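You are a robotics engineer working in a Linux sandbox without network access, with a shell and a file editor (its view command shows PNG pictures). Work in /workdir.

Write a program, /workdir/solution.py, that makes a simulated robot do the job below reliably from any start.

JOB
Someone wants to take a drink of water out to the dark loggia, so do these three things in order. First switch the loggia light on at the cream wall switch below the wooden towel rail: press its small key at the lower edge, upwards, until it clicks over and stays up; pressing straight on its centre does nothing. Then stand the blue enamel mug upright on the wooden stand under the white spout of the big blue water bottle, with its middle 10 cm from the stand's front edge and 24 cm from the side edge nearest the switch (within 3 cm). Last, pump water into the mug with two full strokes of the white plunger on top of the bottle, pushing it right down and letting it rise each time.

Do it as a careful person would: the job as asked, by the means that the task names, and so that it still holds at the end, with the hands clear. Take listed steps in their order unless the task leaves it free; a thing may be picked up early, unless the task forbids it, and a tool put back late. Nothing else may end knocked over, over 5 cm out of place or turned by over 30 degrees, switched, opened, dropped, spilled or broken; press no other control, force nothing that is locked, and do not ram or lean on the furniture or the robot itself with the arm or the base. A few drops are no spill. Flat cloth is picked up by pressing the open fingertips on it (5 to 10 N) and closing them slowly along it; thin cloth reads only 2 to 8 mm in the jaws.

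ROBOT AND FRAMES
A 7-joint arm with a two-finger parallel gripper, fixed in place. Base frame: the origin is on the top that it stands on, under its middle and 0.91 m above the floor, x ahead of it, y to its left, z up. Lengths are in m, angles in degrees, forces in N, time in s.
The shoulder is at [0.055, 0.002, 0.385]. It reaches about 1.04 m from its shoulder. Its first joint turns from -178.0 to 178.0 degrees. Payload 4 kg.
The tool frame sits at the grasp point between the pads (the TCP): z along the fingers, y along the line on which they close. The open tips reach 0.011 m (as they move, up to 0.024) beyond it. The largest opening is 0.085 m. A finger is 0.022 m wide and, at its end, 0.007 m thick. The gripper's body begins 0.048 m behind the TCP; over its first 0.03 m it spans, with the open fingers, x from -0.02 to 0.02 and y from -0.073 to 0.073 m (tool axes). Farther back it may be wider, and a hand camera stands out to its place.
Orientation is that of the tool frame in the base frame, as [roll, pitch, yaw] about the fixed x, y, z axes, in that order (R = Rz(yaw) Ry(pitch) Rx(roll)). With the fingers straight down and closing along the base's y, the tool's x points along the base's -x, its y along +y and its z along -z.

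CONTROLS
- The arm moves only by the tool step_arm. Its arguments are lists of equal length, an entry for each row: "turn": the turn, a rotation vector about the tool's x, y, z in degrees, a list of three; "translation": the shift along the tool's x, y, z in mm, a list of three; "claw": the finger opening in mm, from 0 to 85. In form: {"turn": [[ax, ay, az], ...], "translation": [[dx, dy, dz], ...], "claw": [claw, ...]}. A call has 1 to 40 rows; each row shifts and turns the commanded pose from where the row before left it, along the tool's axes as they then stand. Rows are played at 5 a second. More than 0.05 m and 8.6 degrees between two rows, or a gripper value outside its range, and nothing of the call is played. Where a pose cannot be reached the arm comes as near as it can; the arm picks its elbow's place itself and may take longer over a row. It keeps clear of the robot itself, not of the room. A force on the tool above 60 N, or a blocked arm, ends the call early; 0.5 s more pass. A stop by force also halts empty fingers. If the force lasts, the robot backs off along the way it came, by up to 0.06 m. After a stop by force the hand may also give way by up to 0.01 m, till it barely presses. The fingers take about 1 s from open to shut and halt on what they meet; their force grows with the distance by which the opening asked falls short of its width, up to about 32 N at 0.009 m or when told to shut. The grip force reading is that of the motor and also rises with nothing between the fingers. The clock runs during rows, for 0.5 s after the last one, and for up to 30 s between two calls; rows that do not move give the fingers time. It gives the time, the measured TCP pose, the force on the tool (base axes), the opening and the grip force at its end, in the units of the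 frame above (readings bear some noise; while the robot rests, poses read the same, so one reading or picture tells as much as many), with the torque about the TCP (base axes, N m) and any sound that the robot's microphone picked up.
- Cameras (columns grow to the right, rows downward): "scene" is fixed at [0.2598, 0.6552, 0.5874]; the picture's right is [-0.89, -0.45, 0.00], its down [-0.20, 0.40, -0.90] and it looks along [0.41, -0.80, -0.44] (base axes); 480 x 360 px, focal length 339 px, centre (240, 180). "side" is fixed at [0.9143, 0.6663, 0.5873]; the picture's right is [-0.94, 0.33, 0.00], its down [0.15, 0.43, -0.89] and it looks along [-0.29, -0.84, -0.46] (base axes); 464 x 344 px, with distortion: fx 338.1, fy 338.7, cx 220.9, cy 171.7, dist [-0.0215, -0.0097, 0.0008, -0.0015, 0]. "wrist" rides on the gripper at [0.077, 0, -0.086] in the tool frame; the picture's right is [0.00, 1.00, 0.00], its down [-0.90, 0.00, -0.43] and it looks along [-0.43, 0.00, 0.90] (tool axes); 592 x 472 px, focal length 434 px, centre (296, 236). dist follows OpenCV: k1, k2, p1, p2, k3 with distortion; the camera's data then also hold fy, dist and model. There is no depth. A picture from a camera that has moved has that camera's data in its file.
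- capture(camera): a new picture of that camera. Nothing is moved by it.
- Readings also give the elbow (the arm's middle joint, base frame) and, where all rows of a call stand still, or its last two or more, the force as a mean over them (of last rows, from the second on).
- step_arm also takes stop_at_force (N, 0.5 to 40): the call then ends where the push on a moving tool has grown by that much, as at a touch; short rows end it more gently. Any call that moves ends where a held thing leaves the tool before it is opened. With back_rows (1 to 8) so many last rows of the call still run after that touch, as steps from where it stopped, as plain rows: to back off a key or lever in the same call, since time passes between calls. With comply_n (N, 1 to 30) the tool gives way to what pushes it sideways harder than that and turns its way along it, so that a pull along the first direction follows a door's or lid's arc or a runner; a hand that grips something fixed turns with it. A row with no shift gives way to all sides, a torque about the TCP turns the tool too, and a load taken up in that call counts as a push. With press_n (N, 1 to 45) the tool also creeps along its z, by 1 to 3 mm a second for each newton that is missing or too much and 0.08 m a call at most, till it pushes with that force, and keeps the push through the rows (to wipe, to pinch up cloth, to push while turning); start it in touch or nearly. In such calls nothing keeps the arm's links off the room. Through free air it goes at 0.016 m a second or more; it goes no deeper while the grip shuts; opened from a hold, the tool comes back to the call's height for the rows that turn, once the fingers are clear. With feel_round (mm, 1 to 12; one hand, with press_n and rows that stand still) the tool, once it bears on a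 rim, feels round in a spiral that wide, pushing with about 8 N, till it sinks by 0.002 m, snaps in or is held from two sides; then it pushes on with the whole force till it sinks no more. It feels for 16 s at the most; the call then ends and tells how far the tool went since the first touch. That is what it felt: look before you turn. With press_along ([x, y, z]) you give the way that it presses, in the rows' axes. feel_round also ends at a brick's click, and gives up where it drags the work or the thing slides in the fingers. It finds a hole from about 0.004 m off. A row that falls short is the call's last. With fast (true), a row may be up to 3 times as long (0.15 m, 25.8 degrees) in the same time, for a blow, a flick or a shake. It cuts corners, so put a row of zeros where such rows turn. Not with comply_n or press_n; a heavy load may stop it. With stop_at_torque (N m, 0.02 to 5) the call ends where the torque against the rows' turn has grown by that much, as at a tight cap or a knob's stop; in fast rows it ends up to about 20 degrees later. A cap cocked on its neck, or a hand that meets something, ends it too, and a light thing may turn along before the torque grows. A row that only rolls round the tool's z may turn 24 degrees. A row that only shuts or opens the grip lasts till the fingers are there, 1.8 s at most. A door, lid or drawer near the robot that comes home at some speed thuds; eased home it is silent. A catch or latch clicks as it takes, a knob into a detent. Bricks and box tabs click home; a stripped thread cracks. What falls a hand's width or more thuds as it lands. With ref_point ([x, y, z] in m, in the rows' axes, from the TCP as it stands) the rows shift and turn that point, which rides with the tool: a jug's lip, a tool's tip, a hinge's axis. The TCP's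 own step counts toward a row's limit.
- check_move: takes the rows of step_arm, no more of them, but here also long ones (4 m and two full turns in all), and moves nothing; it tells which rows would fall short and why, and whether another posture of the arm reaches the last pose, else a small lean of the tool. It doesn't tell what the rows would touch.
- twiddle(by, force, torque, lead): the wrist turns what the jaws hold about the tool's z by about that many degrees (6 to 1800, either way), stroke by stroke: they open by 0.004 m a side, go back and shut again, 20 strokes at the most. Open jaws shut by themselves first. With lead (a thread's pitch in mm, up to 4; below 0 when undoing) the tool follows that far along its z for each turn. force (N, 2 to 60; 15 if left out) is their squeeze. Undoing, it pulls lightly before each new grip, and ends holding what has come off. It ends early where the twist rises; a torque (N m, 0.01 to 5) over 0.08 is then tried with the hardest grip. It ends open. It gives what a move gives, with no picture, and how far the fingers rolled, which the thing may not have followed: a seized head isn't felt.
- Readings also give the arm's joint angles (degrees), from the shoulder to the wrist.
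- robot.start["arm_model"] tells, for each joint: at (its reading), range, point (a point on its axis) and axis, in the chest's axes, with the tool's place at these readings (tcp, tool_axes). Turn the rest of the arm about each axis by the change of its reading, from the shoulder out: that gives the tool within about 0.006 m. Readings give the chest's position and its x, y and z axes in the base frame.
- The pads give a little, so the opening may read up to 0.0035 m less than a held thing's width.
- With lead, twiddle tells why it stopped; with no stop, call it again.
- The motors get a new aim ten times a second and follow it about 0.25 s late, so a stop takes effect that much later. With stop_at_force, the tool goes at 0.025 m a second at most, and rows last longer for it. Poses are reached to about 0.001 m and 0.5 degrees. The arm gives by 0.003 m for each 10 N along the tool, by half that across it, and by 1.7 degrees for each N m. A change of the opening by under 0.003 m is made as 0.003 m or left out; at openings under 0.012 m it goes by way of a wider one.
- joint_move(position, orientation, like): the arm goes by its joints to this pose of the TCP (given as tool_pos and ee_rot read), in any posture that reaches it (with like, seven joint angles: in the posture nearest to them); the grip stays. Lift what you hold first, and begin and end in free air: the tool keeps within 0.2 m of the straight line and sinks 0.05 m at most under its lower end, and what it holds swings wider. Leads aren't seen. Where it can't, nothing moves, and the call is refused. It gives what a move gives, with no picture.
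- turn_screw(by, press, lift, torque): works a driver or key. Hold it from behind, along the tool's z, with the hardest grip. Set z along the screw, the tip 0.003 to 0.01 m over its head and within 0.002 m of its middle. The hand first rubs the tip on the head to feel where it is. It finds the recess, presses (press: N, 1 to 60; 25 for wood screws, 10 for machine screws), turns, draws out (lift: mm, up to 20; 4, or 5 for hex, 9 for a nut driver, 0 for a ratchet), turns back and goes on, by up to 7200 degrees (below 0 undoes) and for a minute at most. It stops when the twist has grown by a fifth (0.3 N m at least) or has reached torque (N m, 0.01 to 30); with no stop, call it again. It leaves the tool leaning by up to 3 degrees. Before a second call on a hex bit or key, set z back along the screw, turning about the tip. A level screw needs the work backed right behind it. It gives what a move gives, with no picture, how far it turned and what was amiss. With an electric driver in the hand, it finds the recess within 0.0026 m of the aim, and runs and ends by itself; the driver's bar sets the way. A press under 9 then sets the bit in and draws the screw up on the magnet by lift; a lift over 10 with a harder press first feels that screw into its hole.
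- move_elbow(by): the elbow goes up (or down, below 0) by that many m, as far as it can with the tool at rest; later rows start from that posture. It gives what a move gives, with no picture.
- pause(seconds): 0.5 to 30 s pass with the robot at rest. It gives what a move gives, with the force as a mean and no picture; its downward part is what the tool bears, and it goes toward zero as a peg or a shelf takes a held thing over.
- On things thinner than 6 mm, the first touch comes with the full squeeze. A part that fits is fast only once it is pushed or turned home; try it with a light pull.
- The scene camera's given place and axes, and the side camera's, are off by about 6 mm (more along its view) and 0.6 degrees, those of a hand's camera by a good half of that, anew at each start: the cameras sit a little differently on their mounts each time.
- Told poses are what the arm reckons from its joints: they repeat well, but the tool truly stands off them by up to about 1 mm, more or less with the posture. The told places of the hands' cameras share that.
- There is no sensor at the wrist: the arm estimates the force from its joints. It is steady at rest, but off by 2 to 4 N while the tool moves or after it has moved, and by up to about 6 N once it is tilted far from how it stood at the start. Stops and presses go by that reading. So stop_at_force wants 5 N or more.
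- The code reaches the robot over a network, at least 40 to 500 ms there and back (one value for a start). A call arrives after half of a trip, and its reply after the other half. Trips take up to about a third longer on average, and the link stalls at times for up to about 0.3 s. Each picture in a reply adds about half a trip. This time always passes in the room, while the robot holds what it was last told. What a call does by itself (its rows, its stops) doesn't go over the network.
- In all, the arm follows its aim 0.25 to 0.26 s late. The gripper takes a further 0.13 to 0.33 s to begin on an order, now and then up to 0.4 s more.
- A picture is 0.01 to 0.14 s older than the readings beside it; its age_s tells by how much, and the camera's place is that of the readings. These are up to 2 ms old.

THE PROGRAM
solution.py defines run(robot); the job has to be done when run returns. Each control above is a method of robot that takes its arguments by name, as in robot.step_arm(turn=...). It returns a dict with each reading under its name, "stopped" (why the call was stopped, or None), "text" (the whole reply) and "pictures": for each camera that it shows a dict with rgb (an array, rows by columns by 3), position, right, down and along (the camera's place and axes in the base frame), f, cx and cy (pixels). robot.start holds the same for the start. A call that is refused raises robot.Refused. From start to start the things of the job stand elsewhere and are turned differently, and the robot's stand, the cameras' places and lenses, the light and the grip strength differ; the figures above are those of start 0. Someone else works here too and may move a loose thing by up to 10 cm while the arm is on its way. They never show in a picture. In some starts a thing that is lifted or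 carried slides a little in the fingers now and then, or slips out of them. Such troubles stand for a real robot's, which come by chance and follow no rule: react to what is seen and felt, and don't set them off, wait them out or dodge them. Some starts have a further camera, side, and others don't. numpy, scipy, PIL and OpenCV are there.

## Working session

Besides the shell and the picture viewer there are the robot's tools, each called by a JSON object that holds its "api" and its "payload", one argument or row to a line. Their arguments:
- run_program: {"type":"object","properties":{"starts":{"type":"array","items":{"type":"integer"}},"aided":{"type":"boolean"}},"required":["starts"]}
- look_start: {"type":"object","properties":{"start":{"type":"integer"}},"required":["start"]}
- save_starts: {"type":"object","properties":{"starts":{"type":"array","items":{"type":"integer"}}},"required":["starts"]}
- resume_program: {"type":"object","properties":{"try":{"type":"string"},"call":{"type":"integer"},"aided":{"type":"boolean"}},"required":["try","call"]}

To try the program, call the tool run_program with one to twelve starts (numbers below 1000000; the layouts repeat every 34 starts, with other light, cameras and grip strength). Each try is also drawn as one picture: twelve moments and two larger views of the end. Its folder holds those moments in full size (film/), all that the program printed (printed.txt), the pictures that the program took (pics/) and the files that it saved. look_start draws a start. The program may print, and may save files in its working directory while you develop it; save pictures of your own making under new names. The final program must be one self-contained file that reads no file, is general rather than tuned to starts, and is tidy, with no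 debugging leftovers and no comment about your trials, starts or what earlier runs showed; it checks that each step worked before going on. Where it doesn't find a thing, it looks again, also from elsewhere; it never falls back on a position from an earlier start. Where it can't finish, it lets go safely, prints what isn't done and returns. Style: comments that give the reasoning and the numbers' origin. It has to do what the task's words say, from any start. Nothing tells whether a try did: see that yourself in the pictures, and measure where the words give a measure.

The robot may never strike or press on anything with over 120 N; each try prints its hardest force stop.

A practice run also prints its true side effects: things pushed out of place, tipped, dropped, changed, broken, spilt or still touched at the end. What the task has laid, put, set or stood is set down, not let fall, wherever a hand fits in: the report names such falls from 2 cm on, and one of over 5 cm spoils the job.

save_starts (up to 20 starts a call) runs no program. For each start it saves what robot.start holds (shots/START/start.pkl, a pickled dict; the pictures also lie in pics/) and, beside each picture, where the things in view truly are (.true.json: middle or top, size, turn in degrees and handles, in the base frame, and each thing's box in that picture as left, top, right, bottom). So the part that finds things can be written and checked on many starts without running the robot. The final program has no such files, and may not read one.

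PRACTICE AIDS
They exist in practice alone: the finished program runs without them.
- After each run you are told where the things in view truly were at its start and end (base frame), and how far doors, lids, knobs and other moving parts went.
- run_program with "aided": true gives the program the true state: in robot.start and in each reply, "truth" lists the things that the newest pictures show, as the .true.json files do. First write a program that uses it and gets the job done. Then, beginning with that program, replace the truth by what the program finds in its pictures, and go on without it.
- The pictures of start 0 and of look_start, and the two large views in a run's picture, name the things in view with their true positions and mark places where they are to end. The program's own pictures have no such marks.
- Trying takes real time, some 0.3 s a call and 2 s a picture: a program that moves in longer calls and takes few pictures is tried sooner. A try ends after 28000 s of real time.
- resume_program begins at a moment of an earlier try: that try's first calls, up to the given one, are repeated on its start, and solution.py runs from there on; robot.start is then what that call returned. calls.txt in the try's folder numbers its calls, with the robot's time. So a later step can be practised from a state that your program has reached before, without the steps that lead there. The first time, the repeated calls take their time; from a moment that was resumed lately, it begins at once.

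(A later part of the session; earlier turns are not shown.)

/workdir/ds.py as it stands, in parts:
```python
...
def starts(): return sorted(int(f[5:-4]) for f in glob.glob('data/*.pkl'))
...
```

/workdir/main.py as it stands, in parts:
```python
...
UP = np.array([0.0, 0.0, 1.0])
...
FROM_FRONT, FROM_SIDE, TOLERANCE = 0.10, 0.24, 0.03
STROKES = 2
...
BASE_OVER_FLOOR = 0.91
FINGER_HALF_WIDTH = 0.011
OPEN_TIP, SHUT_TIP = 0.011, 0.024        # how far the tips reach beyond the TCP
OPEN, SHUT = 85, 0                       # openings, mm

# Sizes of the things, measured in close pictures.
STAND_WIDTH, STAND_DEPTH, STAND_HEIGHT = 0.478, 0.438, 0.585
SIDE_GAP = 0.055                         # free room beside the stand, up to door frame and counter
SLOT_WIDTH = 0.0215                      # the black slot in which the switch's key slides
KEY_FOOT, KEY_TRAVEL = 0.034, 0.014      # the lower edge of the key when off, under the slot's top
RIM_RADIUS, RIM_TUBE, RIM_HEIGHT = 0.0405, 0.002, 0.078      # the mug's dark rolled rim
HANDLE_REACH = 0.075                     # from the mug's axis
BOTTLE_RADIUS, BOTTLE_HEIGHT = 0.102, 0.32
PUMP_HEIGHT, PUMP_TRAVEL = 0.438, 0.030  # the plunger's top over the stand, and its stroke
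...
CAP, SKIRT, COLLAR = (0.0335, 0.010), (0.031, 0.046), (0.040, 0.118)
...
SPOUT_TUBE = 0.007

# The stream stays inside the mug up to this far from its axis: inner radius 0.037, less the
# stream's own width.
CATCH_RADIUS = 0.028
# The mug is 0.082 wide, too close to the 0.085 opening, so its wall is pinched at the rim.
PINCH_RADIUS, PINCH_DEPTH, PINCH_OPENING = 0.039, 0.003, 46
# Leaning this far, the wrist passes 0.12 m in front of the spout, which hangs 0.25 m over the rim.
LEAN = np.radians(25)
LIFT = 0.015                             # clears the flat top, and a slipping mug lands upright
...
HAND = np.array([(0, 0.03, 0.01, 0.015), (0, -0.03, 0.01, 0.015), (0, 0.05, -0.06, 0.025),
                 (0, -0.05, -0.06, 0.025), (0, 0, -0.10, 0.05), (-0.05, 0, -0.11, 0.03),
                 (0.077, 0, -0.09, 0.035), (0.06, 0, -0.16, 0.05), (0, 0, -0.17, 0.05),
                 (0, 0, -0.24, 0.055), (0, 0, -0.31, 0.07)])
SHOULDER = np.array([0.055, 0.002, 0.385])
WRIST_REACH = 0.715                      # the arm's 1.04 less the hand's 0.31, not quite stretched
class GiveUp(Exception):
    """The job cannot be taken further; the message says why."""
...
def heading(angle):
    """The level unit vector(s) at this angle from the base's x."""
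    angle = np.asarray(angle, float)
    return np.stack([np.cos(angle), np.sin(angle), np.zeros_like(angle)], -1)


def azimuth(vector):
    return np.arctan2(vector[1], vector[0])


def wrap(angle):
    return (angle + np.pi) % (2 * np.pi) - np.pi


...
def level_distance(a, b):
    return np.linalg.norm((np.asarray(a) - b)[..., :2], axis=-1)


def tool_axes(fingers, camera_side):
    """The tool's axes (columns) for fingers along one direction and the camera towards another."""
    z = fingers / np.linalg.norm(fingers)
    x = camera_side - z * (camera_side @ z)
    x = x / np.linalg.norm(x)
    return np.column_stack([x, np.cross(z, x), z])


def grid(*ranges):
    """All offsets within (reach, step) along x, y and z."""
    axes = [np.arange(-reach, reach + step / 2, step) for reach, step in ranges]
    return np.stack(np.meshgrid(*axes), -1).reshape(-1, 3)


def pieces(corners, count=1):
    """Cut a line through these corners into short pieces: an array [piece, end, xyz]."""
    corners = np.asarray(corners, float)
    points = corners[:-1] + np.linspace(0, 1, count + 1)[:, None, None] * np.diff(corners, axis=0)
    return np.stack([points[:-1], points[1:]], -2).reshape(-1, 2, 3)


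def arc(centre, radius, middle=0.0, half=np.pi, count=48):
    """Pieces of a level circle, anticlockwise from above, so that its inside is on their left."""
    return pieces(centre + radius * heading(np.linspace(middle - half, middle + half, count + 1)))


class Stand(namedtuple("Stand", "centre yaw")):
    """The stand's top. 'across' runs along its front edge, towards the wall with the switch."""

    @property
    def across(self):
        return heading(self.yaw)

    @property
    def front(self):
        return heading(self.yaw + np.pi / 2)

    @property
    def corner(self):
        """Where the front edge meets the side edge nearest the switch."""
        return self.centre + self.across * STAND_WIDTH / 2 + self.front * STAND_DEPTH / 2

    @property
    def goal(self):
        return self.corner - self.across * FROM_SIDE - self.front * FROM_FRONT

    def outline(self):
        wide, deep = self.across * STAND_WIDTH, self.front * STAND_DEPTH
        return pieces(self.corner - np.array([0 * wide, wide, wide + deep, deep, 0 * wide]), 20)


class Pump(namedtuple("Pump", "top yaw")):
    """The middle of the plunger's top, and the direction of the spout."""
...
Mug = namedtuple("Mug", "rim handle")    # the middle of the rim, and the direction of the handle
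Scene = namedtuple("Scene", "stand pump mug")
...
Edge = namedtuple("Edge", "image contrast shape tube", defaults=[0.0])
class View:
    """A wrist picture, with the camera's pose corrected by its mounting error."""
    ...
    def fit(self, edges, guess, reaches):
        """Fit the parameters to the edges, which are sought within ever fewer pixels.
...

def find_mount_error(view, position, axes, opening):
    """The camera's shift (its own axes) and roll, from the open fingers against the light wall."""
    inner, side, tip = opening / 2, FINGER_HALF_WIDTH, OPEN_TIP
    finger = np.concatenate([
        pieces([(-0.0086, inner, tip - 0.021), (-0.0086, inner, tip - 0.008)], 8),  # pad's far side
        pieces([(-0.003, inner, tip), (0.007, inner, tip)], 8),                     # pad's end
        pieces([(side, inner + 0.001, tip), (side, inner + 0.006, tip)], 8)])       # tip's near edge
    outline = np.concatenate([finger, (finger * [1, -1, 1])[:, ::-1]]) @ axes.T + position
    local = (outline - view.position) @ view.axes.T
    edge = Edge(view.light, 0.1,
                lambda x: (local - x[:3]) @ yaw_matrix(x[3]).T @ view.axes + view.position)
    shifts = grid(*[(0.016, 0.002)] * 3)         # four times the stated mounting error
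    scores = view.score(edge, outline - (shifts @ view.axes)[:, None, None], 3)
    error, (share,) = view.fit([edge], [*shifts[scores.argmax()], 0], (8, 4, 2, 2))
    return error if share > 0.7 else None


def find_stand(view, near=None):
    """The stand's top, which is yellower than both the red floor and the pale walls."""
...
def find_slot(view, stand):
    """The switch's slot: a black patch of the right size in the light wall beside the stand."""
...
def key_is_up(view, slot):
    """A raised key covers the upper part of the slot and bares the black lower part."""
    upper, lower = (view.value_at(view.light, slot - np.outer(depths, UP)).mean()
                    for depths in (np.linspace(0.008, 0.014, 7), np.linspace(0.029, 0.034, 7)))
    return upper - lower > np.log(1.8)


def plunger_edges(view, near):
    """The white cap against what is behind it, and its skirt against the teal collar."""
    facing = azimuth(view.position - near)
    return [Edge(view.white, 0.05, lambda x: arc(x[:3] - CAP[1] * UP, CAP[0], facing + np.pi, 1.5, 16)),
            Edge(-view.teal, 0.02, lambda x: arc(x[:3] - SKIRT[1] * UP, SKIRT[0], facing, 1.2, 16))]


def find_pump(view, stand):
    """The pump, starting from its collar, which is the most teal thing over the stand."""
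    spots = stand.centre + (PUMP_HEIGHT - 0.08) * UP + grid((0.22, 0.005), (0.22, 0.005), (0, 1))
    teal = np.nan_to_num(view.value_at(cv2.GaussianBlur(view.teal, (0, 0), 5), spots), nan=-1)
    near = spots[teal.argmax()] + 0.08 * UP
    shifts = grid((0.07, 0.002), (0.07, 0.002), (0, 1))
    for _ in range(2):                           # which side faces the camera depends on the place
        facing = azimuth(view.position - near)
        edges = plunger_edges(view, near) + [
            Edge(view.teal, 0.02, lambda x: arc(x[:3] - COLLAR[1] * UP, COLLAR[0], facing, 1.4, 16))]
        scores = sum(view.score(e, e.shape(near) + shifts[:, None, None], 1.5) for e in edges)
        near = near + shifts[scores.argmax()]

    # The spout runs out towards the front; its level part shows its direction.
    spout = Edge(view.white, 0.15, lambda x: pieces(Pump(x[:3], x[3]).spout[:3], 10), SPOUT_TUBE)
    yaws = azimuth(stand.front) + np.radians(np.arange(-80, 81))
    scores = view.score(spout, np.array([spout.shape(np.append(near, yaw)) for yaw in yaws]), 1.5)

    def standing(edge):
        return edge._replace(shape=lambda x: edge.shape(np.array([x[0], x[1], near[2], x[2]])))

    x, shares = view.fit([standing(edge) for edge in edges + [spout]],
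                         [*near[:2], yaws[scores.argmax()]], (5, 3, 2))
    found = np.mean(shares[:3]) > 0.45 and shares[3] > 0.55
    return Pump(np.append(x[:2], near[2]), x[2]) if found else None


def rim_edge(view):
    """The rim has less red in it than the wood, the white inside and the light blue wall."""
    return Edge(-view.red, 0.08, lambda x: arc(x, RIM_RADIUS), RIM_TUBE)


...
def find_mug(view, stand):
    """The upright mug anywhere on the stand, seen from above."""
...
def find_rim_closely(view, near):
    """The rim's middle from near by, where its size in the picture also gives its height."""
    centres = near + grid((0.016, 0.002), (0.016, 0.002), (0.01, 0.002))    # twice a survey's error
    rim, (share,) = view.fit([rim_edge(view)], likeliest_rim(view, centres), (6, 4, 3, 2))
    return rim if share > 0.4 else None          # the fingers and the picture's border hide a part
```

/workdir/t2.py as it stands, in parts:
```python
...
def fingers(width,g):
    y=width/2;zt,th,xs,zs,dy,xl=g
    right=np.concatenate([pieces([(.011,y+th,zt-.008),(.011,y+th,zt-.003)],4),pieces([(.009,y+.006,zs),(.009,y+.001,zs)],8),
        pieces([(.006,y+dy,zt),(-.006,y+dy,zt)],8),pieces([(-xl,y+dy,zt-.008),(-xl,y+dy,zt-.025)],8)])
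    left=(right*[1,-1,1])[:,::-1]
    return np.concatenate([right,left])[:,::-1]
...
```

```bash
cd /workdir && python - <<'E'
s=open('main.py').read()
s=s.replace('''PINCH_RADIUS, PINCH_DEPTH, PINCH_OPENING = 0.039, 0.003, 46
''','''PINCH_RADIUS, PINCH_DEPTH, PINCH_OPENING = 0.039, 0.002, 44
# The leaning pads bear on the wall this far behind the TCP. Allowing for it keeps the mug from
# turning as they shut.
PINCH_AHEAD = 0.004
''')
a=s.index('def plunger_edges');b=s.index('def find_pump')
s=s[:a]+'''def cap_edge(view, near):
    """The far side of the plunger's white cap, against what is behind it."""
    away = azimuth(near - view.position)
    return Edge(view.white, 0.05, lambda x: arc(x - CAP[1] * UP, CAP[0], away, 1.5, 16))


'''+s[b:]
s=s.replace('''        edges = plunger_edges(view, near) + [
            Edge(view.teal, 0.02, lambda x: arc(x[:3] - COLLAR[1] * UP, COLLAR[0], facing, 1.4, 16))]
''','''        edges = [cap_edge(view, near),
                 Edge(-view.teal, 0.02, lambda x: arc(x[:3] - SKIRT[1] * UP, SKIRT[0], facing, 1.2, 16)),
                 Edge(view.teal, 0.02, lambda x: arc(x[:3] - COLLAR[1] * UP, COLLAR[0], facing, 1.4, 16))]
''').replace("lambda x: arc(x - CAP[1] * UP","lambda x: arc(x[:3] - CAP[1] * UP")
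s=s.replace('''def rim_edge(view):''','''def plunger_is_up(view, pump):
    """From close above, a plunger that has stayed down looks a sixth smaller than the outline."""
    top, (share,) = view.fit([cap_edge(view, pump.top)], pump.top, (16, 8, 4, 2))
    return share > 0.45 and abs(top[2] - pump.top[2]) < PUMP_TRAVEL / 3


def rim_edge(view):''')
s+='''

# ---------------------------------------------------------------------------------- planning

# Where the rim's middle is to go, on which side of the leaning hand it is pinched (1 or -1), and
# the directions in which the hand leans at the start and at the end.
Plan = namedtuple("Plan", "target side first_lean last_lean")


def margin(scene, rim, handle):
    """By how much a mug there is within both the job's tolerance and the stream's reach.

    The mug's "middle" may be its axis or the middle of it with its handle, so both have to do.
    """
    middle = rim + heading(handle) * (HANDLE_REACH - RIM_RADIUS) / 2
    return np.min([TOLERANCE - level_distance(rim, scene.stand.goal),
                   TOLERANCE - level_distance(middle, scene.stand.goal),
                   CATCH_RADIUS - level_distance(rim, scene.pump.outlet)], axis=0)


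def best_spot(scene, handle):
    """The place for the rim's middle with the most margin, and that margin."""
    reach = (TOLERANCE, 0.001)
    spots = scene.stand.goal + RIM_HEIGHT * UP + grid(reach, reach, (0, 1))
    margins = margin(scene, spots, handle)
    return spots[margins.argmax()], margins.max()


def pinch_pose(rim, side, lean):
    """The hand on the rim. It leans along the mug's wall, so that the pads lie flat on it."""
    position = (rim + PINCH_RADIUS * heading(lean + side * np.pi / 2)
                + PINCH_AHEAD * heading(lean) - PINCH_DEPTH * UP)
    return Pose(position, tool_axes(-heading(lean) * np.tan(LEAN) - UP, heading(lean)))


def way_out(pinch, stand):
    """Back along the fingers, then up in front of the spout until the tips are above the pump."""
    back = pinch.backed(0.10)
    return [back, back.shifted(0.06 * stand.front + 0.32 * UP)]


def carry_path(rim, plan, pump):
    """(rim, lean) along an arc round the bottle, which a straight line might graze."""
    ends = np.array([(level_distance(spot, pump.top), wrap(azimuth(spot - pump.top) - pump.yaw), lean)
                     for spot, lean in ((rim, plan.first_lean), (plan.target, plan.last_lean))])
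    axis = np.append(pump.top[:2], rim[2])
    return [(axis + distance * heading(pump.yaw + angle), lean)
            for distance, angle, lean in np.linspace(*ends, 6)]


def room_around(scene, points):
    """Each point's distance from bottle, pump, spout and the walls beside the stand."""
    stand, pump = scene.stand, scene.pump
    off_axis, height = level_distance(points, pump.top), points[..., 2] - stand.centre[2]
    gaps = [np.hypot(np.maximum(off_axis - radius, 0), np.maximum(height - top, 0))
            for radius, top in ((BOTTLE_RADIUS, BOTTLE_HEIGHT), (COLLAR[0], PUMP_HEIGHT))]
    spout = pieces(pump.spout, 2)[:, 1]
    gaps.append(np.linalg.norm(points[..., None, :] - spout, axis=-1).min(-1) - SPOUT_TUBE)
    gaps.append(STAND_WIDTH / 2 + SIDE_GAP - np.abs((points - stand.centre) @ stand.across))
    return np.min(gaps, axis=0)


def clearance(scene, poses):
    """The least room that the hand has along these poses, to things and to the arm's reach."""
    balls = np.array([pose.position + HAND[:, :3] @ pose.axes.T for pose in poses])
    balls = pieces(balls, 8)[:, 0]
    return min((room_around(scene, balls) - HAND[:, 3]).min(),
               WRIST_REACH - np.linalg.norm(balls[:, -1] - SHOULDER, axis=-1).max())


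def plan_move(scene):
    """Try all leans towards the front, and take the plan with the most room and margin."""
    stand, pump, mug = scene
    leans = azimuth(stand.front) + np.radians(np.arange(-70, 71, 10))
    best, best_score = None, -np.inf
    for side, first in product((1, -1), leans):
        pinch = pinch_pose(mug.rim, side, first)
        # The outer finger passes 0.06 from the axis; with the handle it is 0.03 wide.
        from_handle = 0.06 * abs(wrap(first + side * np.pi / 2 - mug.handle)) - 0.03
        room_to_pick = min(from_handle, clearance(scene, [pinch] + way_out(pinch, stand)))
        if room_to_pick < 0:
            continue
        for last in leans:
            target, spare = best_spot(scene, mug.handle + last - first)
            plan = Plan(target, side, first, last)
            path = carry_path(mug.rim, plan, pump)
            poses = [pinch_pose(rim, side, lean) for rim, lean in path]
            handle = np.array([rim + HANDLE_REACH * heading(mug.handle + lean - first) for rim, lean in path])
            room = min(room_to_pick, clearance(scene, poses + way_out(poses[-1], stand)),
                       room_around(scene, handle[1:]).min())
            # Beyond three times the error of seeing and placing, more is no better; among equals
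            # the least turning of mug and wrist wins.
            turning = abs(last - first) + abs(first - leans.mean()) / 2
            score = min(room, 0.03) + 2 * min(spare, 0.015) - 0.001 * turning
            if room > 0 and score > best_score:
                best, best_score = plan, score
    if best is None:
        raise GiveUp("the mug stands where the hand has no room to take it")
    return best


# ------------------------------------------------------------------------------------ moving

class Arm:
    """Moves the hand by poses in the base frame, and takes pictures with its camera."""

    def __init__(self, robot):
        self.robot, self.reading = robot, robot.start
        self.opening, self.mount_error = OPEN, np.zeros(4)

    @property
    def pose(self):
        axes = Rotation.from_euler("xyz", self.reading["ee_rot"], degrees=True).as_matrix()
        return Pose(np.array(self.reading["tool_pos"]), axes)

    @property
    def height(self):
        return self.reading["tool_pos"][2]

    @property
    def holds_rim(self):
        """The rim is 4 mm thick and reads 5 to 7 mm between the pads; empty fingers read 0."""
        return self.opening == SHUT and 0.002 < self.reading["gripper_width"] < 0.012

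    def is_at(self, pose):
        return np.linalg.norm(self.pose.position - pose.position) < 0.005

    def move(self, poses, step=0.04, **guard):
        """Go through the poses by rows of this length at most. Returns whether nothing stopped it."""
        rows, here = [], self.pose
        for pose in poses:
            shift = pose.position - here.position
            turn = Rotation.from_matrix(here.axes.T @ pose.axes).as_rotvec()
            count = int(np.ceil(max(np.linalg.norm(shift) / step, np.linalg.norm(turn) / ROW_TURN, 1)))
            for row in range(count):
                axes = here.axes @ Rotation.from_rotvec(turn * row / count).as_matrix()
                rows.append(np.append(np.degrees(turn), 1000 * shift @ axes) / count)
            here = pose
        rows = np.array(rows + [np.zeros(6)])    # the still row lets the arm settle for a picture
        for first in range(0, len(rows), MOST_ROWS):
            part = rows[first:first + MOST_ROWS]
            self.reading = self.robot.step_arm(turn=part[:, :3].tolist(), translation=part[:, 3:].tolist(),
                                               claw=[self.opening] * len(part), **guard)
            if self.reading["stopped"]:
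                return False
        return True

    def shift(self, vector, step, **guard):
        """Shift the commanded pose, which in a push lies ahead of the measured one."""
        return self.move([self.pose.shifted(vector)], step, **guard)

    def travel(self, *poses):
        """Go through free air, and make sure of having arrived."""
        if self.move(poses) and not self.is_at(poses[-1]):
            self.move(poses[-1:])
        if not self.is_at(poses[-1]):
            raise GiveUp("the arm did not get through: %s" % (self.reading["stopped"] or "it fell short"))

    def change_posture(self, pose):
        """Go there by the joints, into a posture with the elbow up and room for every wrist turn."""
        angles = Rotation.from_matrix(pose.axes).as_euler("xyz", degrees=True)
        self.reading = self.robot.joint_move(position=pose.position.tolist(), orientation=angles.tolist(),
                                             like=WORKING_POSTURE)

    def grip(self, opening):
        if opening != self.opening:
            self.opening = opening
            self.move([self.pose])

    def look(self, calibrate=False):
        picture = self.robot.capture(camera="wrist")["pictures"]["wrist"]
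        if calibrate:
            error = find_mount_error(View(picture, np.zeros(4)), self.pose, self.reading["gripper_width"])
            if error is not None:
                self.mount_error = error
        return View(picture, self.mount_error)


# ----------------------------------------------------------------------------------- the job

def looking_down(position, across):
    """Tilted by 18 degrees, the hand has its camera nearly plumb and its fingers out of the view."""
    return Pose(np.asarray(position, float), tool_axes(across * np.tan(np.radians(18)) - UP, across))


class Job:
    """The three steps, and what is known to be done."""

    def __init__(self, robot):
        self.arm = Arm(robot)
        self.stand = None
        self.light_on, self.mug_placed, self.strokes = False, False, 0

    def not_done(self):
        steps = {"switching the light on": self.light_on,
                 "standing the mug under the spout": self.mug_placed,
                 "pumping (%d of %d strokes made)" % (self.strokes, STROKES): self.strokes == STROKES}
        return [step for step, done in steps.items() if not done]

    def locate_stand(self):
        """Look down on the room within reach, from the height at which the arm starts."""
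        arm, ahead = self.arm, heading(0.0)
        # The change of posture swings the arm, so it begins near the middle, away from the walls.
        start = arm.pose
        arm.travel(Pose(np.array([0.42, np.clip(start.position[1], -0.15, 0.15), 0.45]), start.axes))
        places = [looking_down((x, y, 0.44), ahead)
                  for x, y in ((0.53, -0.10), (0.45, -0.22), (0.45, 0.05), (0.50, 0.25))]
        arm.change_posture(places[0])
        for place in places:
            arm.travel(place)
            self.stand = find_stand(arm.look())
            if self.stand:
                return
        raise GiveUp("the wooden stand was not found")

    # ---- the light

    def locate_switch(self):
        """Look at the wall from 0.2 m off, at a switch's usual height. Returns that pose and the slot."""
        arm, stand = self.arm, self.stand
        arm.grip(OPEN)
        for aside, over_floor in ((0.0, 1.23), (-0.15, 1.26), (0.15, 1.26), (0.0, 1.40)):
            position = stand.corner - 0.14 * stand.across + aside * stand.front
            position[2] = over_floor - BASE_OVER_FLOOR
            lookout = Pose(position, tool_axes(stand.across, UP))
            arm.travel(lookout)
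            slot = find_slot(arm.look(calibrate=True), stand)
            if slot is None:
                continue
            # From far the slot's width gives its distance to 15 mm, from near by to 2 mm.
            arm.travel(self.under_key(slot).backed(0.05))
            slot = find_slot(arm.look(calibrate=True), stand)
            if slot is not None:
                return lookout, slot
            arm.travel(lookout)
        raise GiveUp("the switch was not found")

    def under_key(self, slot):
        """The shut tips 5 mm off the plate, so 11 mm under the key, and KEY_GAP below its edge."""
        position = (slot - (SHUT_TIP + 0.005) * self.stand.across
                    - (KEY_FOOT + KEY_GAP + FINGER_HALF_WIDTH) * UP)
        return Pose(position, tool_axes(self.stand.across, UP))

    def switch_light_on(self):
        arm = self.arm
        # The arm gives under a stiff key, so each new attempt pushes a little further.
        for extra in (0.002, 0.005, 0.008):
            lookout, slot = self.locate_switch()
            under = self.under_key(slot)
            if not key_is_up(arm.look(), slot):
                arm.grip(SHUT)
                if not arm.move([under.backed(0.03), under], step=0.005, stop_at_force=8):
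                    arm.shift(-0.005 * self.stand.across, step=0.005)       # it met the plate
                arm.shift((KEY_GAP + KEY_TRAVEL + extra) * UP, step=0.004)
                # Straight back, so that the tips do not drag the key down again.
                arm.shift(-0.02 * self.stand.across, step=0.01)
                arm.travel(under.backed(0.05))
            self.light_on = key_is_up(arm.look(), slot)
            arm.travel(lookout)
            if self.light_on:
                return
        raise GiveUp("the switch's key did not stay up")

    # ---- the mug

    def survey(self):
        """See stand, pump and mug in one picture, so that the camera's errors cancel between them."""
        arm = self.arm
        arm.opening = OPEN
        # From 0.7 m the whole top just fits the picture; the other places see past spout and bottle.
        for across, front, up in ((-0.07, -0.04, 0.70), (-0.13, 0.0, 0.75), (0.0, 0.02, 0.75),
                                  (-0.07, -0.12, 0.75)):
            stand = self.stand
            arm.travel(looking_down(stand.goal + across * stand.across + front * stand.front + up * UP,
                                    stand.across))
            view = arm.look()
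            stand = find_stand(view, stand) or find_stand(view)
            if stand:
                self.stand = stand
                scene = Scene(stand, find_pump(view, stand), find_mug(view, stand))
                if all(scene):
                    return scene
        raise GiveUp("the upright mug and the pump were not both found on the stand")

    def reach_rim(self, rim, plan):
        """Close in on the rim in stages, looking at each. Returns it, or None if the mug has gone."""
        arm = self.arm
        for stage, distance in enumerate((0.10, 0.06, 0.033, 0.0)):     # at 0.033 the tips are just over it
            pose = pinch_pose(rim, plan.side, plan.first_lean).backed(distance)
            if distance > 0.05:
                arm.travel(pose)
            elif not arm.move([pose], step=0.005, stop_at_force=7):
                return None
            seen = find_rim_closely(arm.look(), rim)
            if seen is None or (stage > 0 and level_distance(seen, rim) > 0.006):
                return None
            if stage == 0:                       # the only stage at which no finger hides the rim
                rim = seen
        return rim

    def set_down(self, height):
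        """Lower the mug until the stand bears it; it may have sunk in the fingers."""
        arm = self.arm
        for _ in range(2):                       # an early stop may be noise, so it is felt for again
            arm.shift((height - 0.008 - arm.height) * UP, step=0.002, stop_at_force=6)
            if arm.height < height + 0.004:
                return

    def move_mug(self, scene):
        """One attempt at moving the mug. However it goes, the mug ends set down and the hand high."""
        arm, plan = self.arm, plan_move(scene)
        pinch = pinch_pose(scene.mug.rim, plan.side, plan.first_lean)
        arm.opening = PINCH_OPENING
        arm.travel(way_out(pinch, scene.stand)[-1])
        try:
            rim = self.reach_rim(scene.mug.rim, plan)
            if rim is None:
                return
            pinch = arm.pose
            arm.grip(SHUT)
            if arm.holds_rim and arm.shift(LIFT * UP, step=0.005) and arm.holds_rim:
                # The survey is off for the target by as much as the close look showed for the mug.
                path = carry_path(rim, plan._replace(target=plan.target + rim - scene.mug.rim), scene.pump)
                arm.move([pinch_pose(spot + LIFT * UP, plan.side, lean) for spot, lean in path[1:]], step=0.015)
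        finally:
            if arm.holds_rim:
                self.set_down(pinch.position[2])
            arm.grip(PINCH_OPENING)
            back, high = way_out(arm.pose, scene.stand)
            arm.move([back], step=0.02)
            arm.travel(high)

    # ---- the pump

    def stroke(self, touch):
        """Push the plunger from this pose of first touch until it goes no further."""
        arm = self.arm
        arm.travel(touch.backed(0.006))
        pushed, full = 0.006 + PUMP_TRAVEL, False
        going = arm.shift(-pushed * UP, step=0.008)
        # The arm gives about 1 mm for each 1.5 N of the spring, so the rest is felt for in short
        # steps: at the stop, a step no longer moves the hand.
        while going and not full and abs(arm.reading["contact_force"][2]) < MOST_PUSH and pushed < 0.09:
            before = arm.height
            going = arm.shift(-0.004 * UP, step=0.004)
            pushed += 0.004
            full = before - arm.height < 0.0008 and touch.position[2] - arm.height > 0.75 * PUMP_TRAVEL
        arm.shift(pushed * UP, step=0.008)
        return full or touch.position[2] - arm.height > PUMP_TRAVEL

    def pump_water(self, scene):
        """Make the missing strokes, each only with the plunger risen and the mug under the spout."""
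        arm = self.arm
        touch = Pose(scene.pump.top + SHUT_TIP * UP, tool_axes(-UP, scene.stand.across))
        arm.opening = SHUT
        while True:
            arm.travel(touch.backed(0.046))      # from here the camera sees both the cap and the mug
            for _ in range(5):
                view = arm.look()
                if plunger_is_up(view, scene.pump):
                    break
                arm.robot.pause(seconds=1.0)
            else:
                raise GiveUp("the plunger is not up")
            mug = find_mug(view, scene.stand)
            if self.strokes == STROKES or mug is None or margin(scene, *mug) < 0:
                return
            if not self.stroke(touch):
                raise GiveUp("the plunger did not go right down")
            self.strokes += 1

    def fill_mug(self):
        """Look, do what is next, and look again, until the last look shows the job done."""
        for attempt in range(10):
            scene = self.survey()
            # The job's measures are rounded to a centimetre, so half of one is kept in hand if
            # that can be had. Once water flows, a mug that is within them is left alone.
            wanted = 0.006 if attempt < 5 and not self.strokes else 0.0
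            self.mug_placed = margin(scene, *scene.mug) >= wanted
            if not self.mug_placed:
                self.move_mug(scene)
            elif self.strokes < STROKES:
                self.pump_water(scene)
            else:
                return
        raise GiveUp("the mug did not come to stay under the spout")


def run(robot):
    job = Job(robot)
    try:
        job.locate_stand()
        job.switch_light_on()
        job.fill_mug()
    except (GiveUp, robot.Refused) as reason:
        print("Stopped: %s. Not done: %s." % (reason, "; ".join(job.not_done()) or "the last check"))
    else:
        print("Done: the light is on, and the mug stands under the spout with two strokes of water.")
'''
s=s.replace('''class Stand(namedtuple''','''class Pose(namedtuple("Pose", "position axes")):
    """The TCP, and the tool's axes as columns."""

    def shifted(self, vector):
        return Pose(self.position + vector, self.axes)

    def backed(self, distance):
        return self.shifted(-distance * self.axes[:, 2])


class Stand(namedtuple''')
s=s.replace('''def find_mount_error(view, position, axes, opening):''','''def find_mount_error(view, pose, opening):''').replace("@ axes.T + position\n    local","@ pose.axes.T + pose.position\n    local")
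s=s.replace('''    corners = np.asarray(corners, float)
    points = corners[:-1] + np.linspace(0, 1, count + 1)[:, None, None] * np.diff(corners, axis=0)
''','''    corners = np.asarray(corners, float)
    points = np.linspace(corners[:-1], corners[1:], count + 1)
''')
s=s.replace('''    balls = pieces(balls, 8)[:, 0]
''','''    balls = np.linspace(balls[:-1], balls[1:], 9).reshape(-1, len(HAND), 3)
''')
s=s.replace('''OPEN, SHUT = 85, 0                       # openings, mm
''','''OPEN, SHUT = 85, 0                       # openings, mm
MOST_ROWS, ROW_TURN = 40, np.radians(8)
MOST_PUSH = 50                           # N: over the 40 that a pump may take, under the stop at 60
WORKING_POSTURE = [-10, 12, 0, 90, 0, 60, 0]     # degrees: all rolling joints near their middle
''')
s=s.replace('''# The stream stays inside''','''KEY_GAP = 0.008                          # the tips come in this far below the key
# The stream stays inside''')
s=s.replace('''        arm.shift(pushed * UP, step=0.008)
        return full or touch.position[2] - arm.height > PUMP_TRAVEL
''','''        full = full or touch.position[2] - arm.height > 0.9 * PUMP_TRAVEL
        arm.shift(pushed * UP, step=0.008)
        return full
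''')
open('main.py','w').write(s)
E
cat > t8.py <<'E'
import main as M, numpy as np, time
from main import *
np.set_printoptions(precision=1,suppress=True,linewidth=250)
for gx,gy in((.55,-.123),(.65,-.123),(.65,-.073)):
  for dx,dy in((-.014,0),(.033,0),(0,.02),(0,-.02)):
    g=np.array([gx,gy,-.325]);st=Stand(g-[0,.115,0],0.);p=Pump(g+[dx,dy-.177,.438],np.pi/2)
    out=[]
    for mx,my in((0,0),(0,-.09),(.06,.04),(-.05,0)):
        sc=Scene(st,p,Mug(p.top+[-.14+mx,.2+my,-.36],0.));t=time.time()
        try:
            pl=plan_move(sc);pk=pinch_pose(sc.mug.rim,pl.side,pl.first_lean);pp=pinch_pose(pl.target,pl.side,pl.last_lean)
            out.append('%2d %3d>%3d m%2d c%2d/%2d'%(pl.side,round(np.degrees(pl.first_lean)),round(np.degrees(pl.last_lean)),1000*margin(sc,pl.target,pl.last_lean-pl.first_lean),1000*clearance(sc,[pk]+way_out(pk,st)),1000*clearance(sc,[pp]+way_out(pp,st))))
        except GiveUp: out.append('none')
    print(gx,gy,dx,dy,' | '.join(out),round(time.time()-t,2))
E
python t8.py
```

```text
0.55 -0.123 -0.014 0  1  80> 80 m20 c32/34 |  1  80> 80 m20 c32/34 |  1  90> 90 m20 c86/32 |  1  40> 40 m20 c30/37 0.18
0.55 -0.123 0.033 0  1  20>130 m11 c37/32 |  1  50>120 m 8 c30/32 |  1  20>130 m11 c51/32 |  1  20>130 m11 c57/32 0.25
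0.55 -0.123 0 0.02  1  90> 90 m17 c40/30 |  1  90> 90 m17 c40/30 |  1  90> 90 m17 c100/30 |  1  50> 80 m15 c29/26 0.19
0.55 -0.123 0 -0.02  1  90>110 m15 c40/40 |  1  90>110 m15 c40/40 |  1  90>110 m15 c100/40 |  1  40> 60 m15 c44/44 0.18
0.65 -0.123 -0.014 0  1  80> 80 m20 c32/34 |  1  80> 80 m20 c32/34 |  1  90> 90 m20 c86/32 |  1  40> 80 m21 c30/29 0.18
0.65 -0.123 0.033 0  1  30>120 m10 c31/33 |  1  50>120 m 8 c30/32 |  1  60>120 m 7 c30/31 |  1  20>130 m11 c57/32 0.26
0.65 -0.123 0 0.02  1  90> 90 m17 c40/30 |  1  90> 90 m17 c40/30 |  1  90> 90 m17 c100/30 |  1  50> 80 m15 c29/26 0.18
0.65 -0.123 0 -0.02  1  90>110 m15 c40/40 |  1  90>110 m15 c40/40 |  1  90>110 m15 c100/40 |  1  40> 80 m15 c44/36 0.18
0.65 -0.073 -0.014 0  1  80> 80 m20 c32/34 |  1  80> 80 m20 c32/34 |  1  90> 90 m20 c86/32 |  1  40> 80 m21 c30/29 0.17
0.65 -0.073 0.033 0  1  30>130 m11 c29/29 |  1  50>120 m 8 c30/32 |  1  80>130 m 5 c63/30 |  1  20>130 m11 c57/32 0.27
0.65 -0.073 0 0.02  1  90> 90 m17 c40/30 |  1  90> 90 m17 c40/30 |  1  90> 90 m17 c100/30 |  1  50> 80 m15 c29/26 0.19
0.65 -0.073 0 -0.02  1  90>110 m15 c40/40 |  1  90>110 m15 c40/40 |  1  90>110 m15 c100/40 |  1  40> 80 m15 c44/34 0.19
```

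```bash
cd /workdir && python -c "import main" && wc -l main.py && cp main.py solution.py && tail -15 solution.py
```

```text
819 main.py
            else:
                return
        raise GiveUp("the mug did not come to stay under the spout")


def run(robot):
    job = Job(robot)
    try:
        job.locate_stand()
        job.switch_light_on()
        job.fill_mug()
    except (GiveUp, robot.Refused) as reason:
        print("Stopped: %s. Not done: %s." % (reason, "; ".join(job.not_done()) or "the last check"))
    else:
        print("Done: the light is on, and the mug stands under the spout with two strokes of water.")
```

{"api": "run_program", "payload": {
  "starts": [102,105]
}}

```text
start 102: the program ran to its end; ended at 104 s after 60 calls; force stops 0; side effects: none; picture: runs/009_start102/film.png
truly, at the start (base frame, m): loggia light switch middle [0.946, 0.0, 0.288], slid to -0.0 (shut 0.0, open 0.014); blue enamel mug middle [0.513, -0.1, -0.285], turned 0.0 degrees; water pump cup spot top [0.65, -0.123, -0.325], turned 0.0 degrees; water pump plunger middle [0.636, -0.3, 0.073], slid to -0.0 (shut 0.0, open 0.03)
truly, at the end (base frame, m): loggia light switch middle [0.946, 0.0, 0.302], slid to 0.014 (shut 0.0, open 0.014); blue enamel mug middle [0.656, -0.115, -0.285], turned 3.0 degrees; water pump cup spot top [0.65, -0.123, -0.325], turned 0.0 degrees; water pump plunger middle [0.636, -0.3, 0.073], slid to -0.0 (shut 0.0, open 0.03); used filter cartridge middle [0.18, -0.3, 0.237], turned -180.0 degrees
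truly, parts that move: loggia light switch slides from 0 (shut) to 14 (open) mm: -0 at the start, -0 to 14 on the way, 14 at the end; water pump plunger slides from 0 (shut) to 30 (open) mm: -0 at the start, -0 to 30 on the way, -0 at the end
Done: the light is on, and the mug stands under the spout with two strokes of water.

start 105: the program ran to its end; ended at 124 s after 67 calls; force stops 0; side effects: none; picture: runs/009_start105/film.png
truly, at the start (base frame, m): loggia light switch middle [0.846, 0.05, 0.288], slid to -0.0 (shut 0.0, open 0.014); blue enamel mug middle [0.452, -0.05, -0.285], turned 0.0 degrees; water pump cup spot top [0.55, -0.073, -0.325], turned 0.0 degrees; water pump plunger middle [0.575, -0.25, 0.073], slid to -0.0 (shut 0.0, open 0.03); painted bread board middle [0.035, -0.406, 0.554], turned 141.0 degrees; used filter cartridge middle [0.08, -0.25, 0.237], turned -180.0 degrees
truly, at the end (base frame, m): loggia light switch middle [0.846, 0.05, 0.302], slid to 0.014 (shut 0.0, open 0.014); blue enamel mug middle [0.555, -0.061, -0.285], turned 112.0 degrees; water pump cup spot top [0.55, -0.073, -0.325], turned 0.0 degrees; water pump plunger middle [0.575, -0.25, 0.073], slid to -0.0 (shut 0.0, open 0.03); used filter cartridge middle [0.08, -0.25, 0.237], turned -180.0 degrees
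truly, parts that move: loggia light switch slides from 0 (shut) to 14 (open) mm: -0 at the start, -0 to 14 on the way, 14 at the end; water pump plunger slides from 0 (shut) to 30 (open) mm: -0 at the start, -0 to 30 on the way, -0 at the end
Done: the light is on, and the mug stands under the spout with two strokes of water.
```

View /workdir/runs/009_start105/film.png

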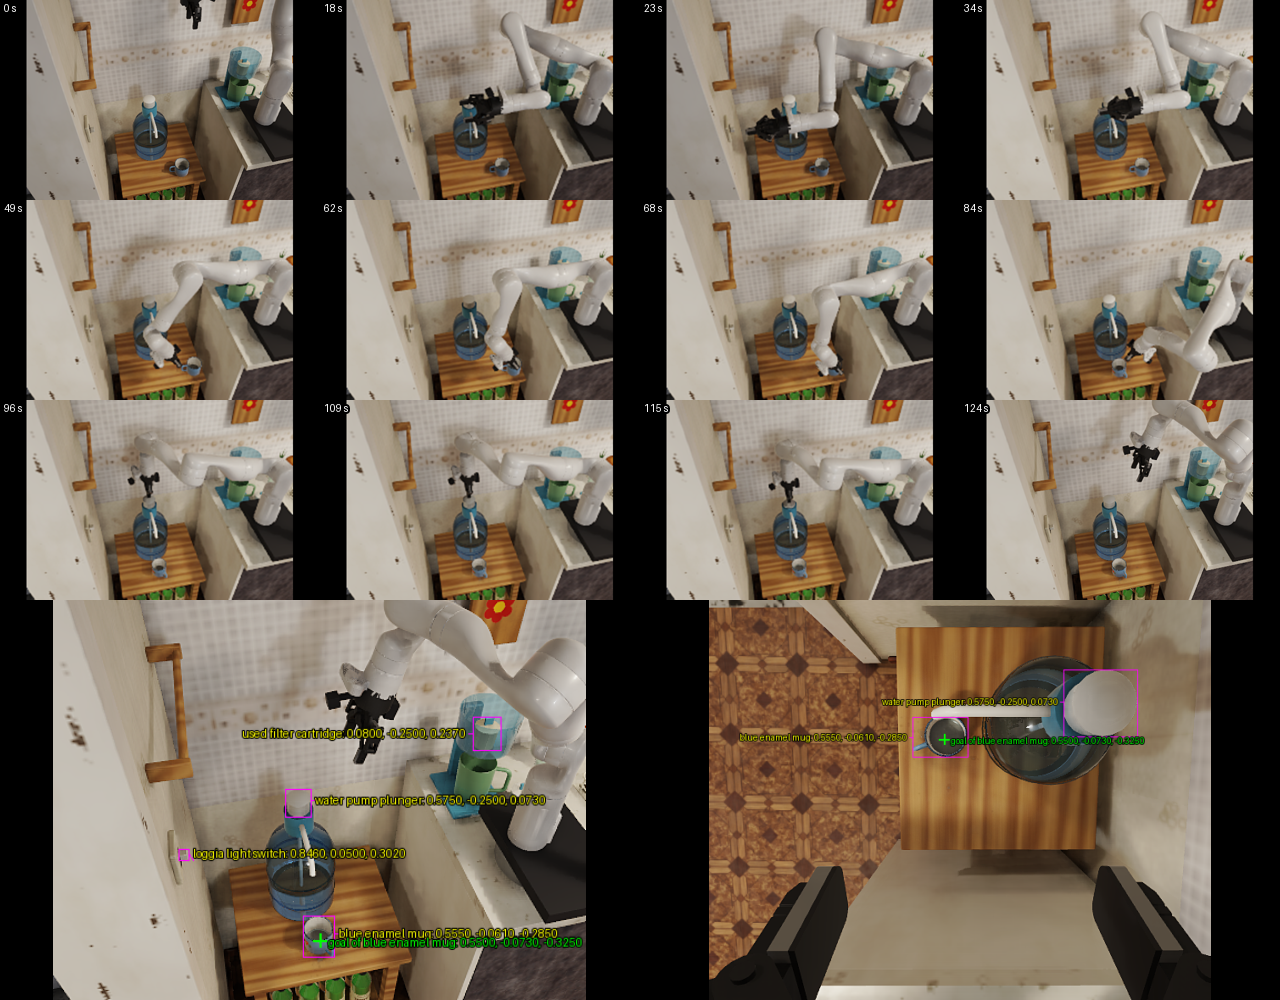

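```bash
cd /workdir && cut -c1-210 runs/009_start105/calls.txt
```

```text
1 1.6 s step_arm
2 11.1 s joint_move
3 12.1 s step_arm
4 12.4 s capture
5 17.5 s step_arm
6 17.7 s capture
7 19.6 s step_arm
8 19.8 s capture
9 20.2 s capture
10 22.6 s step_arm
11 25.8 s step_arm
12 28.8 s step_arm
13 31.1 s step_arm
14 32.2 s step_arm
15 32.4 s capture
16 34.2 s step_arm
17 38.1 s step_arm
18 38.4 s capture
19 42.5 s step_arm
20 45.2 s step_arm
21 45.4 s capture
22 46.7 s step_arm
23 46.9 s capture
24 49.0 s step_arm
25 51.7 s step_arm
26 54.6 s step_arm
27 54.8 s capture
28 59.1 s step_arm
29 61.8 s step_arm
30 62.0 s capture
31 63.3 s step_arm
32 63.5 s capture
33 65.8 s step_arm
34 66.0 s capture
35 68.5 s step_arm
36 68.7 s capture
37 70.7 s step_arm
38 72.4 s step_arm
39 76.9 s step_arm
40 79.6 s step_arm
41 81.5 s step_arm
42 83.5 s step_arm
43 86.3 s step_arm
44 90.6 s step_arm
45 90.8 s capture
46 93.8 s step_arm
47 94.0 s capture
48 96.0 s step_arm
49 97.9 s step_arm
50 99.2 s step_arm
51 100.5 s step_arm
52 101.8 s step_arm
53 103.1 s step_arm
54 105.4 s step_arm
55 106.5 s step_arm
56 106.8 s capture
57 109.1 s step_arm
58 111.0 s step_arm
59 112.3 s step_arm
60 113.6 s step_arm
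61 114.9 s step_arm
62 116.2 s step_arm
63 118.5 s step_arm
64 119.9 s step_arm
65 120.1 s capture
66 123.4 s step_arm
67 123.6 s capture
```

```bash
cd /workdir && cat kin.py | head -40; cat > devtail.py <<'E'


# ---- development wrapper
import pickle as _pk
_run = run
_LOG = []
def _wrap(name):
    f = globals()[name]
    def g(*a, **k):
        r = f(*a, **k); _LOG.append(dict(kind=name, result=_plain(r), shares=list(_SH))); _SH.clear(); return r
    globals()[name] = g
def _plain(r):
    return tuple(_plain(x) for x in r) if isinstance(r, tuple) else r
_SH = []
_fit = View.fit
def _fit2(self, *a):
    r = _fit(self, *a); _SH.append([round(100 * float(x)) for x in r[1]]); return r
View.fit = _fit2
for _n in ("find_mount_error", "find_stand", "find_slot", "key_is_up", "find_pump", "plunger_is_up", "find_mug", "find_rim_closely", "plan_move"):
    _wrap(_n)
class _R:
    def __init__(s, r): s.r = r; s.start = r.start; s.Refused = r.Refused
    def __getattr__(s, n):
        def f(**k):
            x = getattr(s.r, n)(**k)
            _LOG.append(dict(kind=n, args=k, reply={a: b for a, b in x.items() if a != "pictures"}, pic=x.get("pictures", {}).get("wrist") if n == "capture" else None))
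            return x
        return f
def run(robot):
    try: _run(_R(robot))
    finally: _pk.dump(_LOG, open("log.pkl", "wb"))
E
cat main.py devtail.py > solution.py
```

```text
import numpy as np,pickle
from scipy.spatial.transform import Rotation as Rot
from scipy.optimize import least_squares
M=pickle.load(open('/workdir/shots/0/start.pkl','rb'))['arm_model']
CH=np.array([0,0,0.3849])
def fk(q):
    R=np.eye(3);t=np.zeros(3);pts=[]
    for i in range(7):
        p=np.array(M['point'][i]);a=np.array(M['axis'][i]);a/=np.linalg.norm(a)
        pts.append(R@p+t+CH)
        Ri=Rot.from_rotvec(a*np.radians(q[i]-M['at'][i])).as_matrix()
        t=t+R@(p-Ri@p);R=R@Ri
    return R@np.array(M['tcp'])+t+CH,R@np.array(M['tool_axes']).T,np.array(pts)
def ik(p,R,q0):
    lo,hi=np.array(M['range']).T
    def f(q):
        a,b,_=fk(q);return np.r_[(a-p)*1000,Rot.from_matrix(b@R.T).as_rotvec()*300,0.02*q[2],0.001*(q-q0)]
    r=least_squares(f,np.clip(q0,lo+1,hi-1),bounds=(lo,hi));return r.x,np.linalg.norm(r.fun[:6])
def frame(z,x):
    z=np.array(z,float);z/=np.linalg.norm(z);x=np.array(x,float);x-=z*(x@z);x/=np.linalg.norm(x);return np.c_[x,np.cross(z,x),z]
if __name__=='__main__':
    np.set_printoptions(precision=3,suppress=True)
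    q0=np.array([0,20,0,90,0,60,0.])
    s,c=np.sin(np.radians(30)),np.cos(np.radians(30))
    for n,p,R in [('home',[.45,-.05,.42],frame([0,0,-1],[1,0,0])),
      ('look45',[.55,0,.4],frame([1,0,-1],[1,0,0])),
      ('lookh',[.6,0,.36],frame([1,0,0],[0,0,1])),
      ('lookh',[.7,0,.3],frame([1,0,0],[0,0,1])),
      ('sw',[.82,0,.27],frame([1,0,0],[0,0,1])),
      ('sw',[.92,0.05,.27],frame([1,0,0],[0,0,1])),
      ('over',[.5,0.0,.2],frame([0,0,-1],[0,1,0])),
      ('mug',[.39,-.1,-.26],frame([0,-s,-c],[0,1,0])),
      ('mug',[.33,-.1,-.26],frame([0,-s,-c],[0,1,0])),
      ('goal',[.63,-.12,-.26],frame([0,-s,-c],[0,1,0])),
      ('far',[.75,-.12,-.26],frame([0,-s,-c],[0,1,0])),
      ('pump',[.68,-.3,.1],frame([0,0,-1],[0,1,0])),
      ('pump',[.55,-.3,.1],frame([0,0,-1],[0,1,0])),
      ]:
        q,e=ik(np.array(p),R,q0);print(n,p,q.round(0),round(e,2),fk(q)[2][[3,5]].ravel())
```

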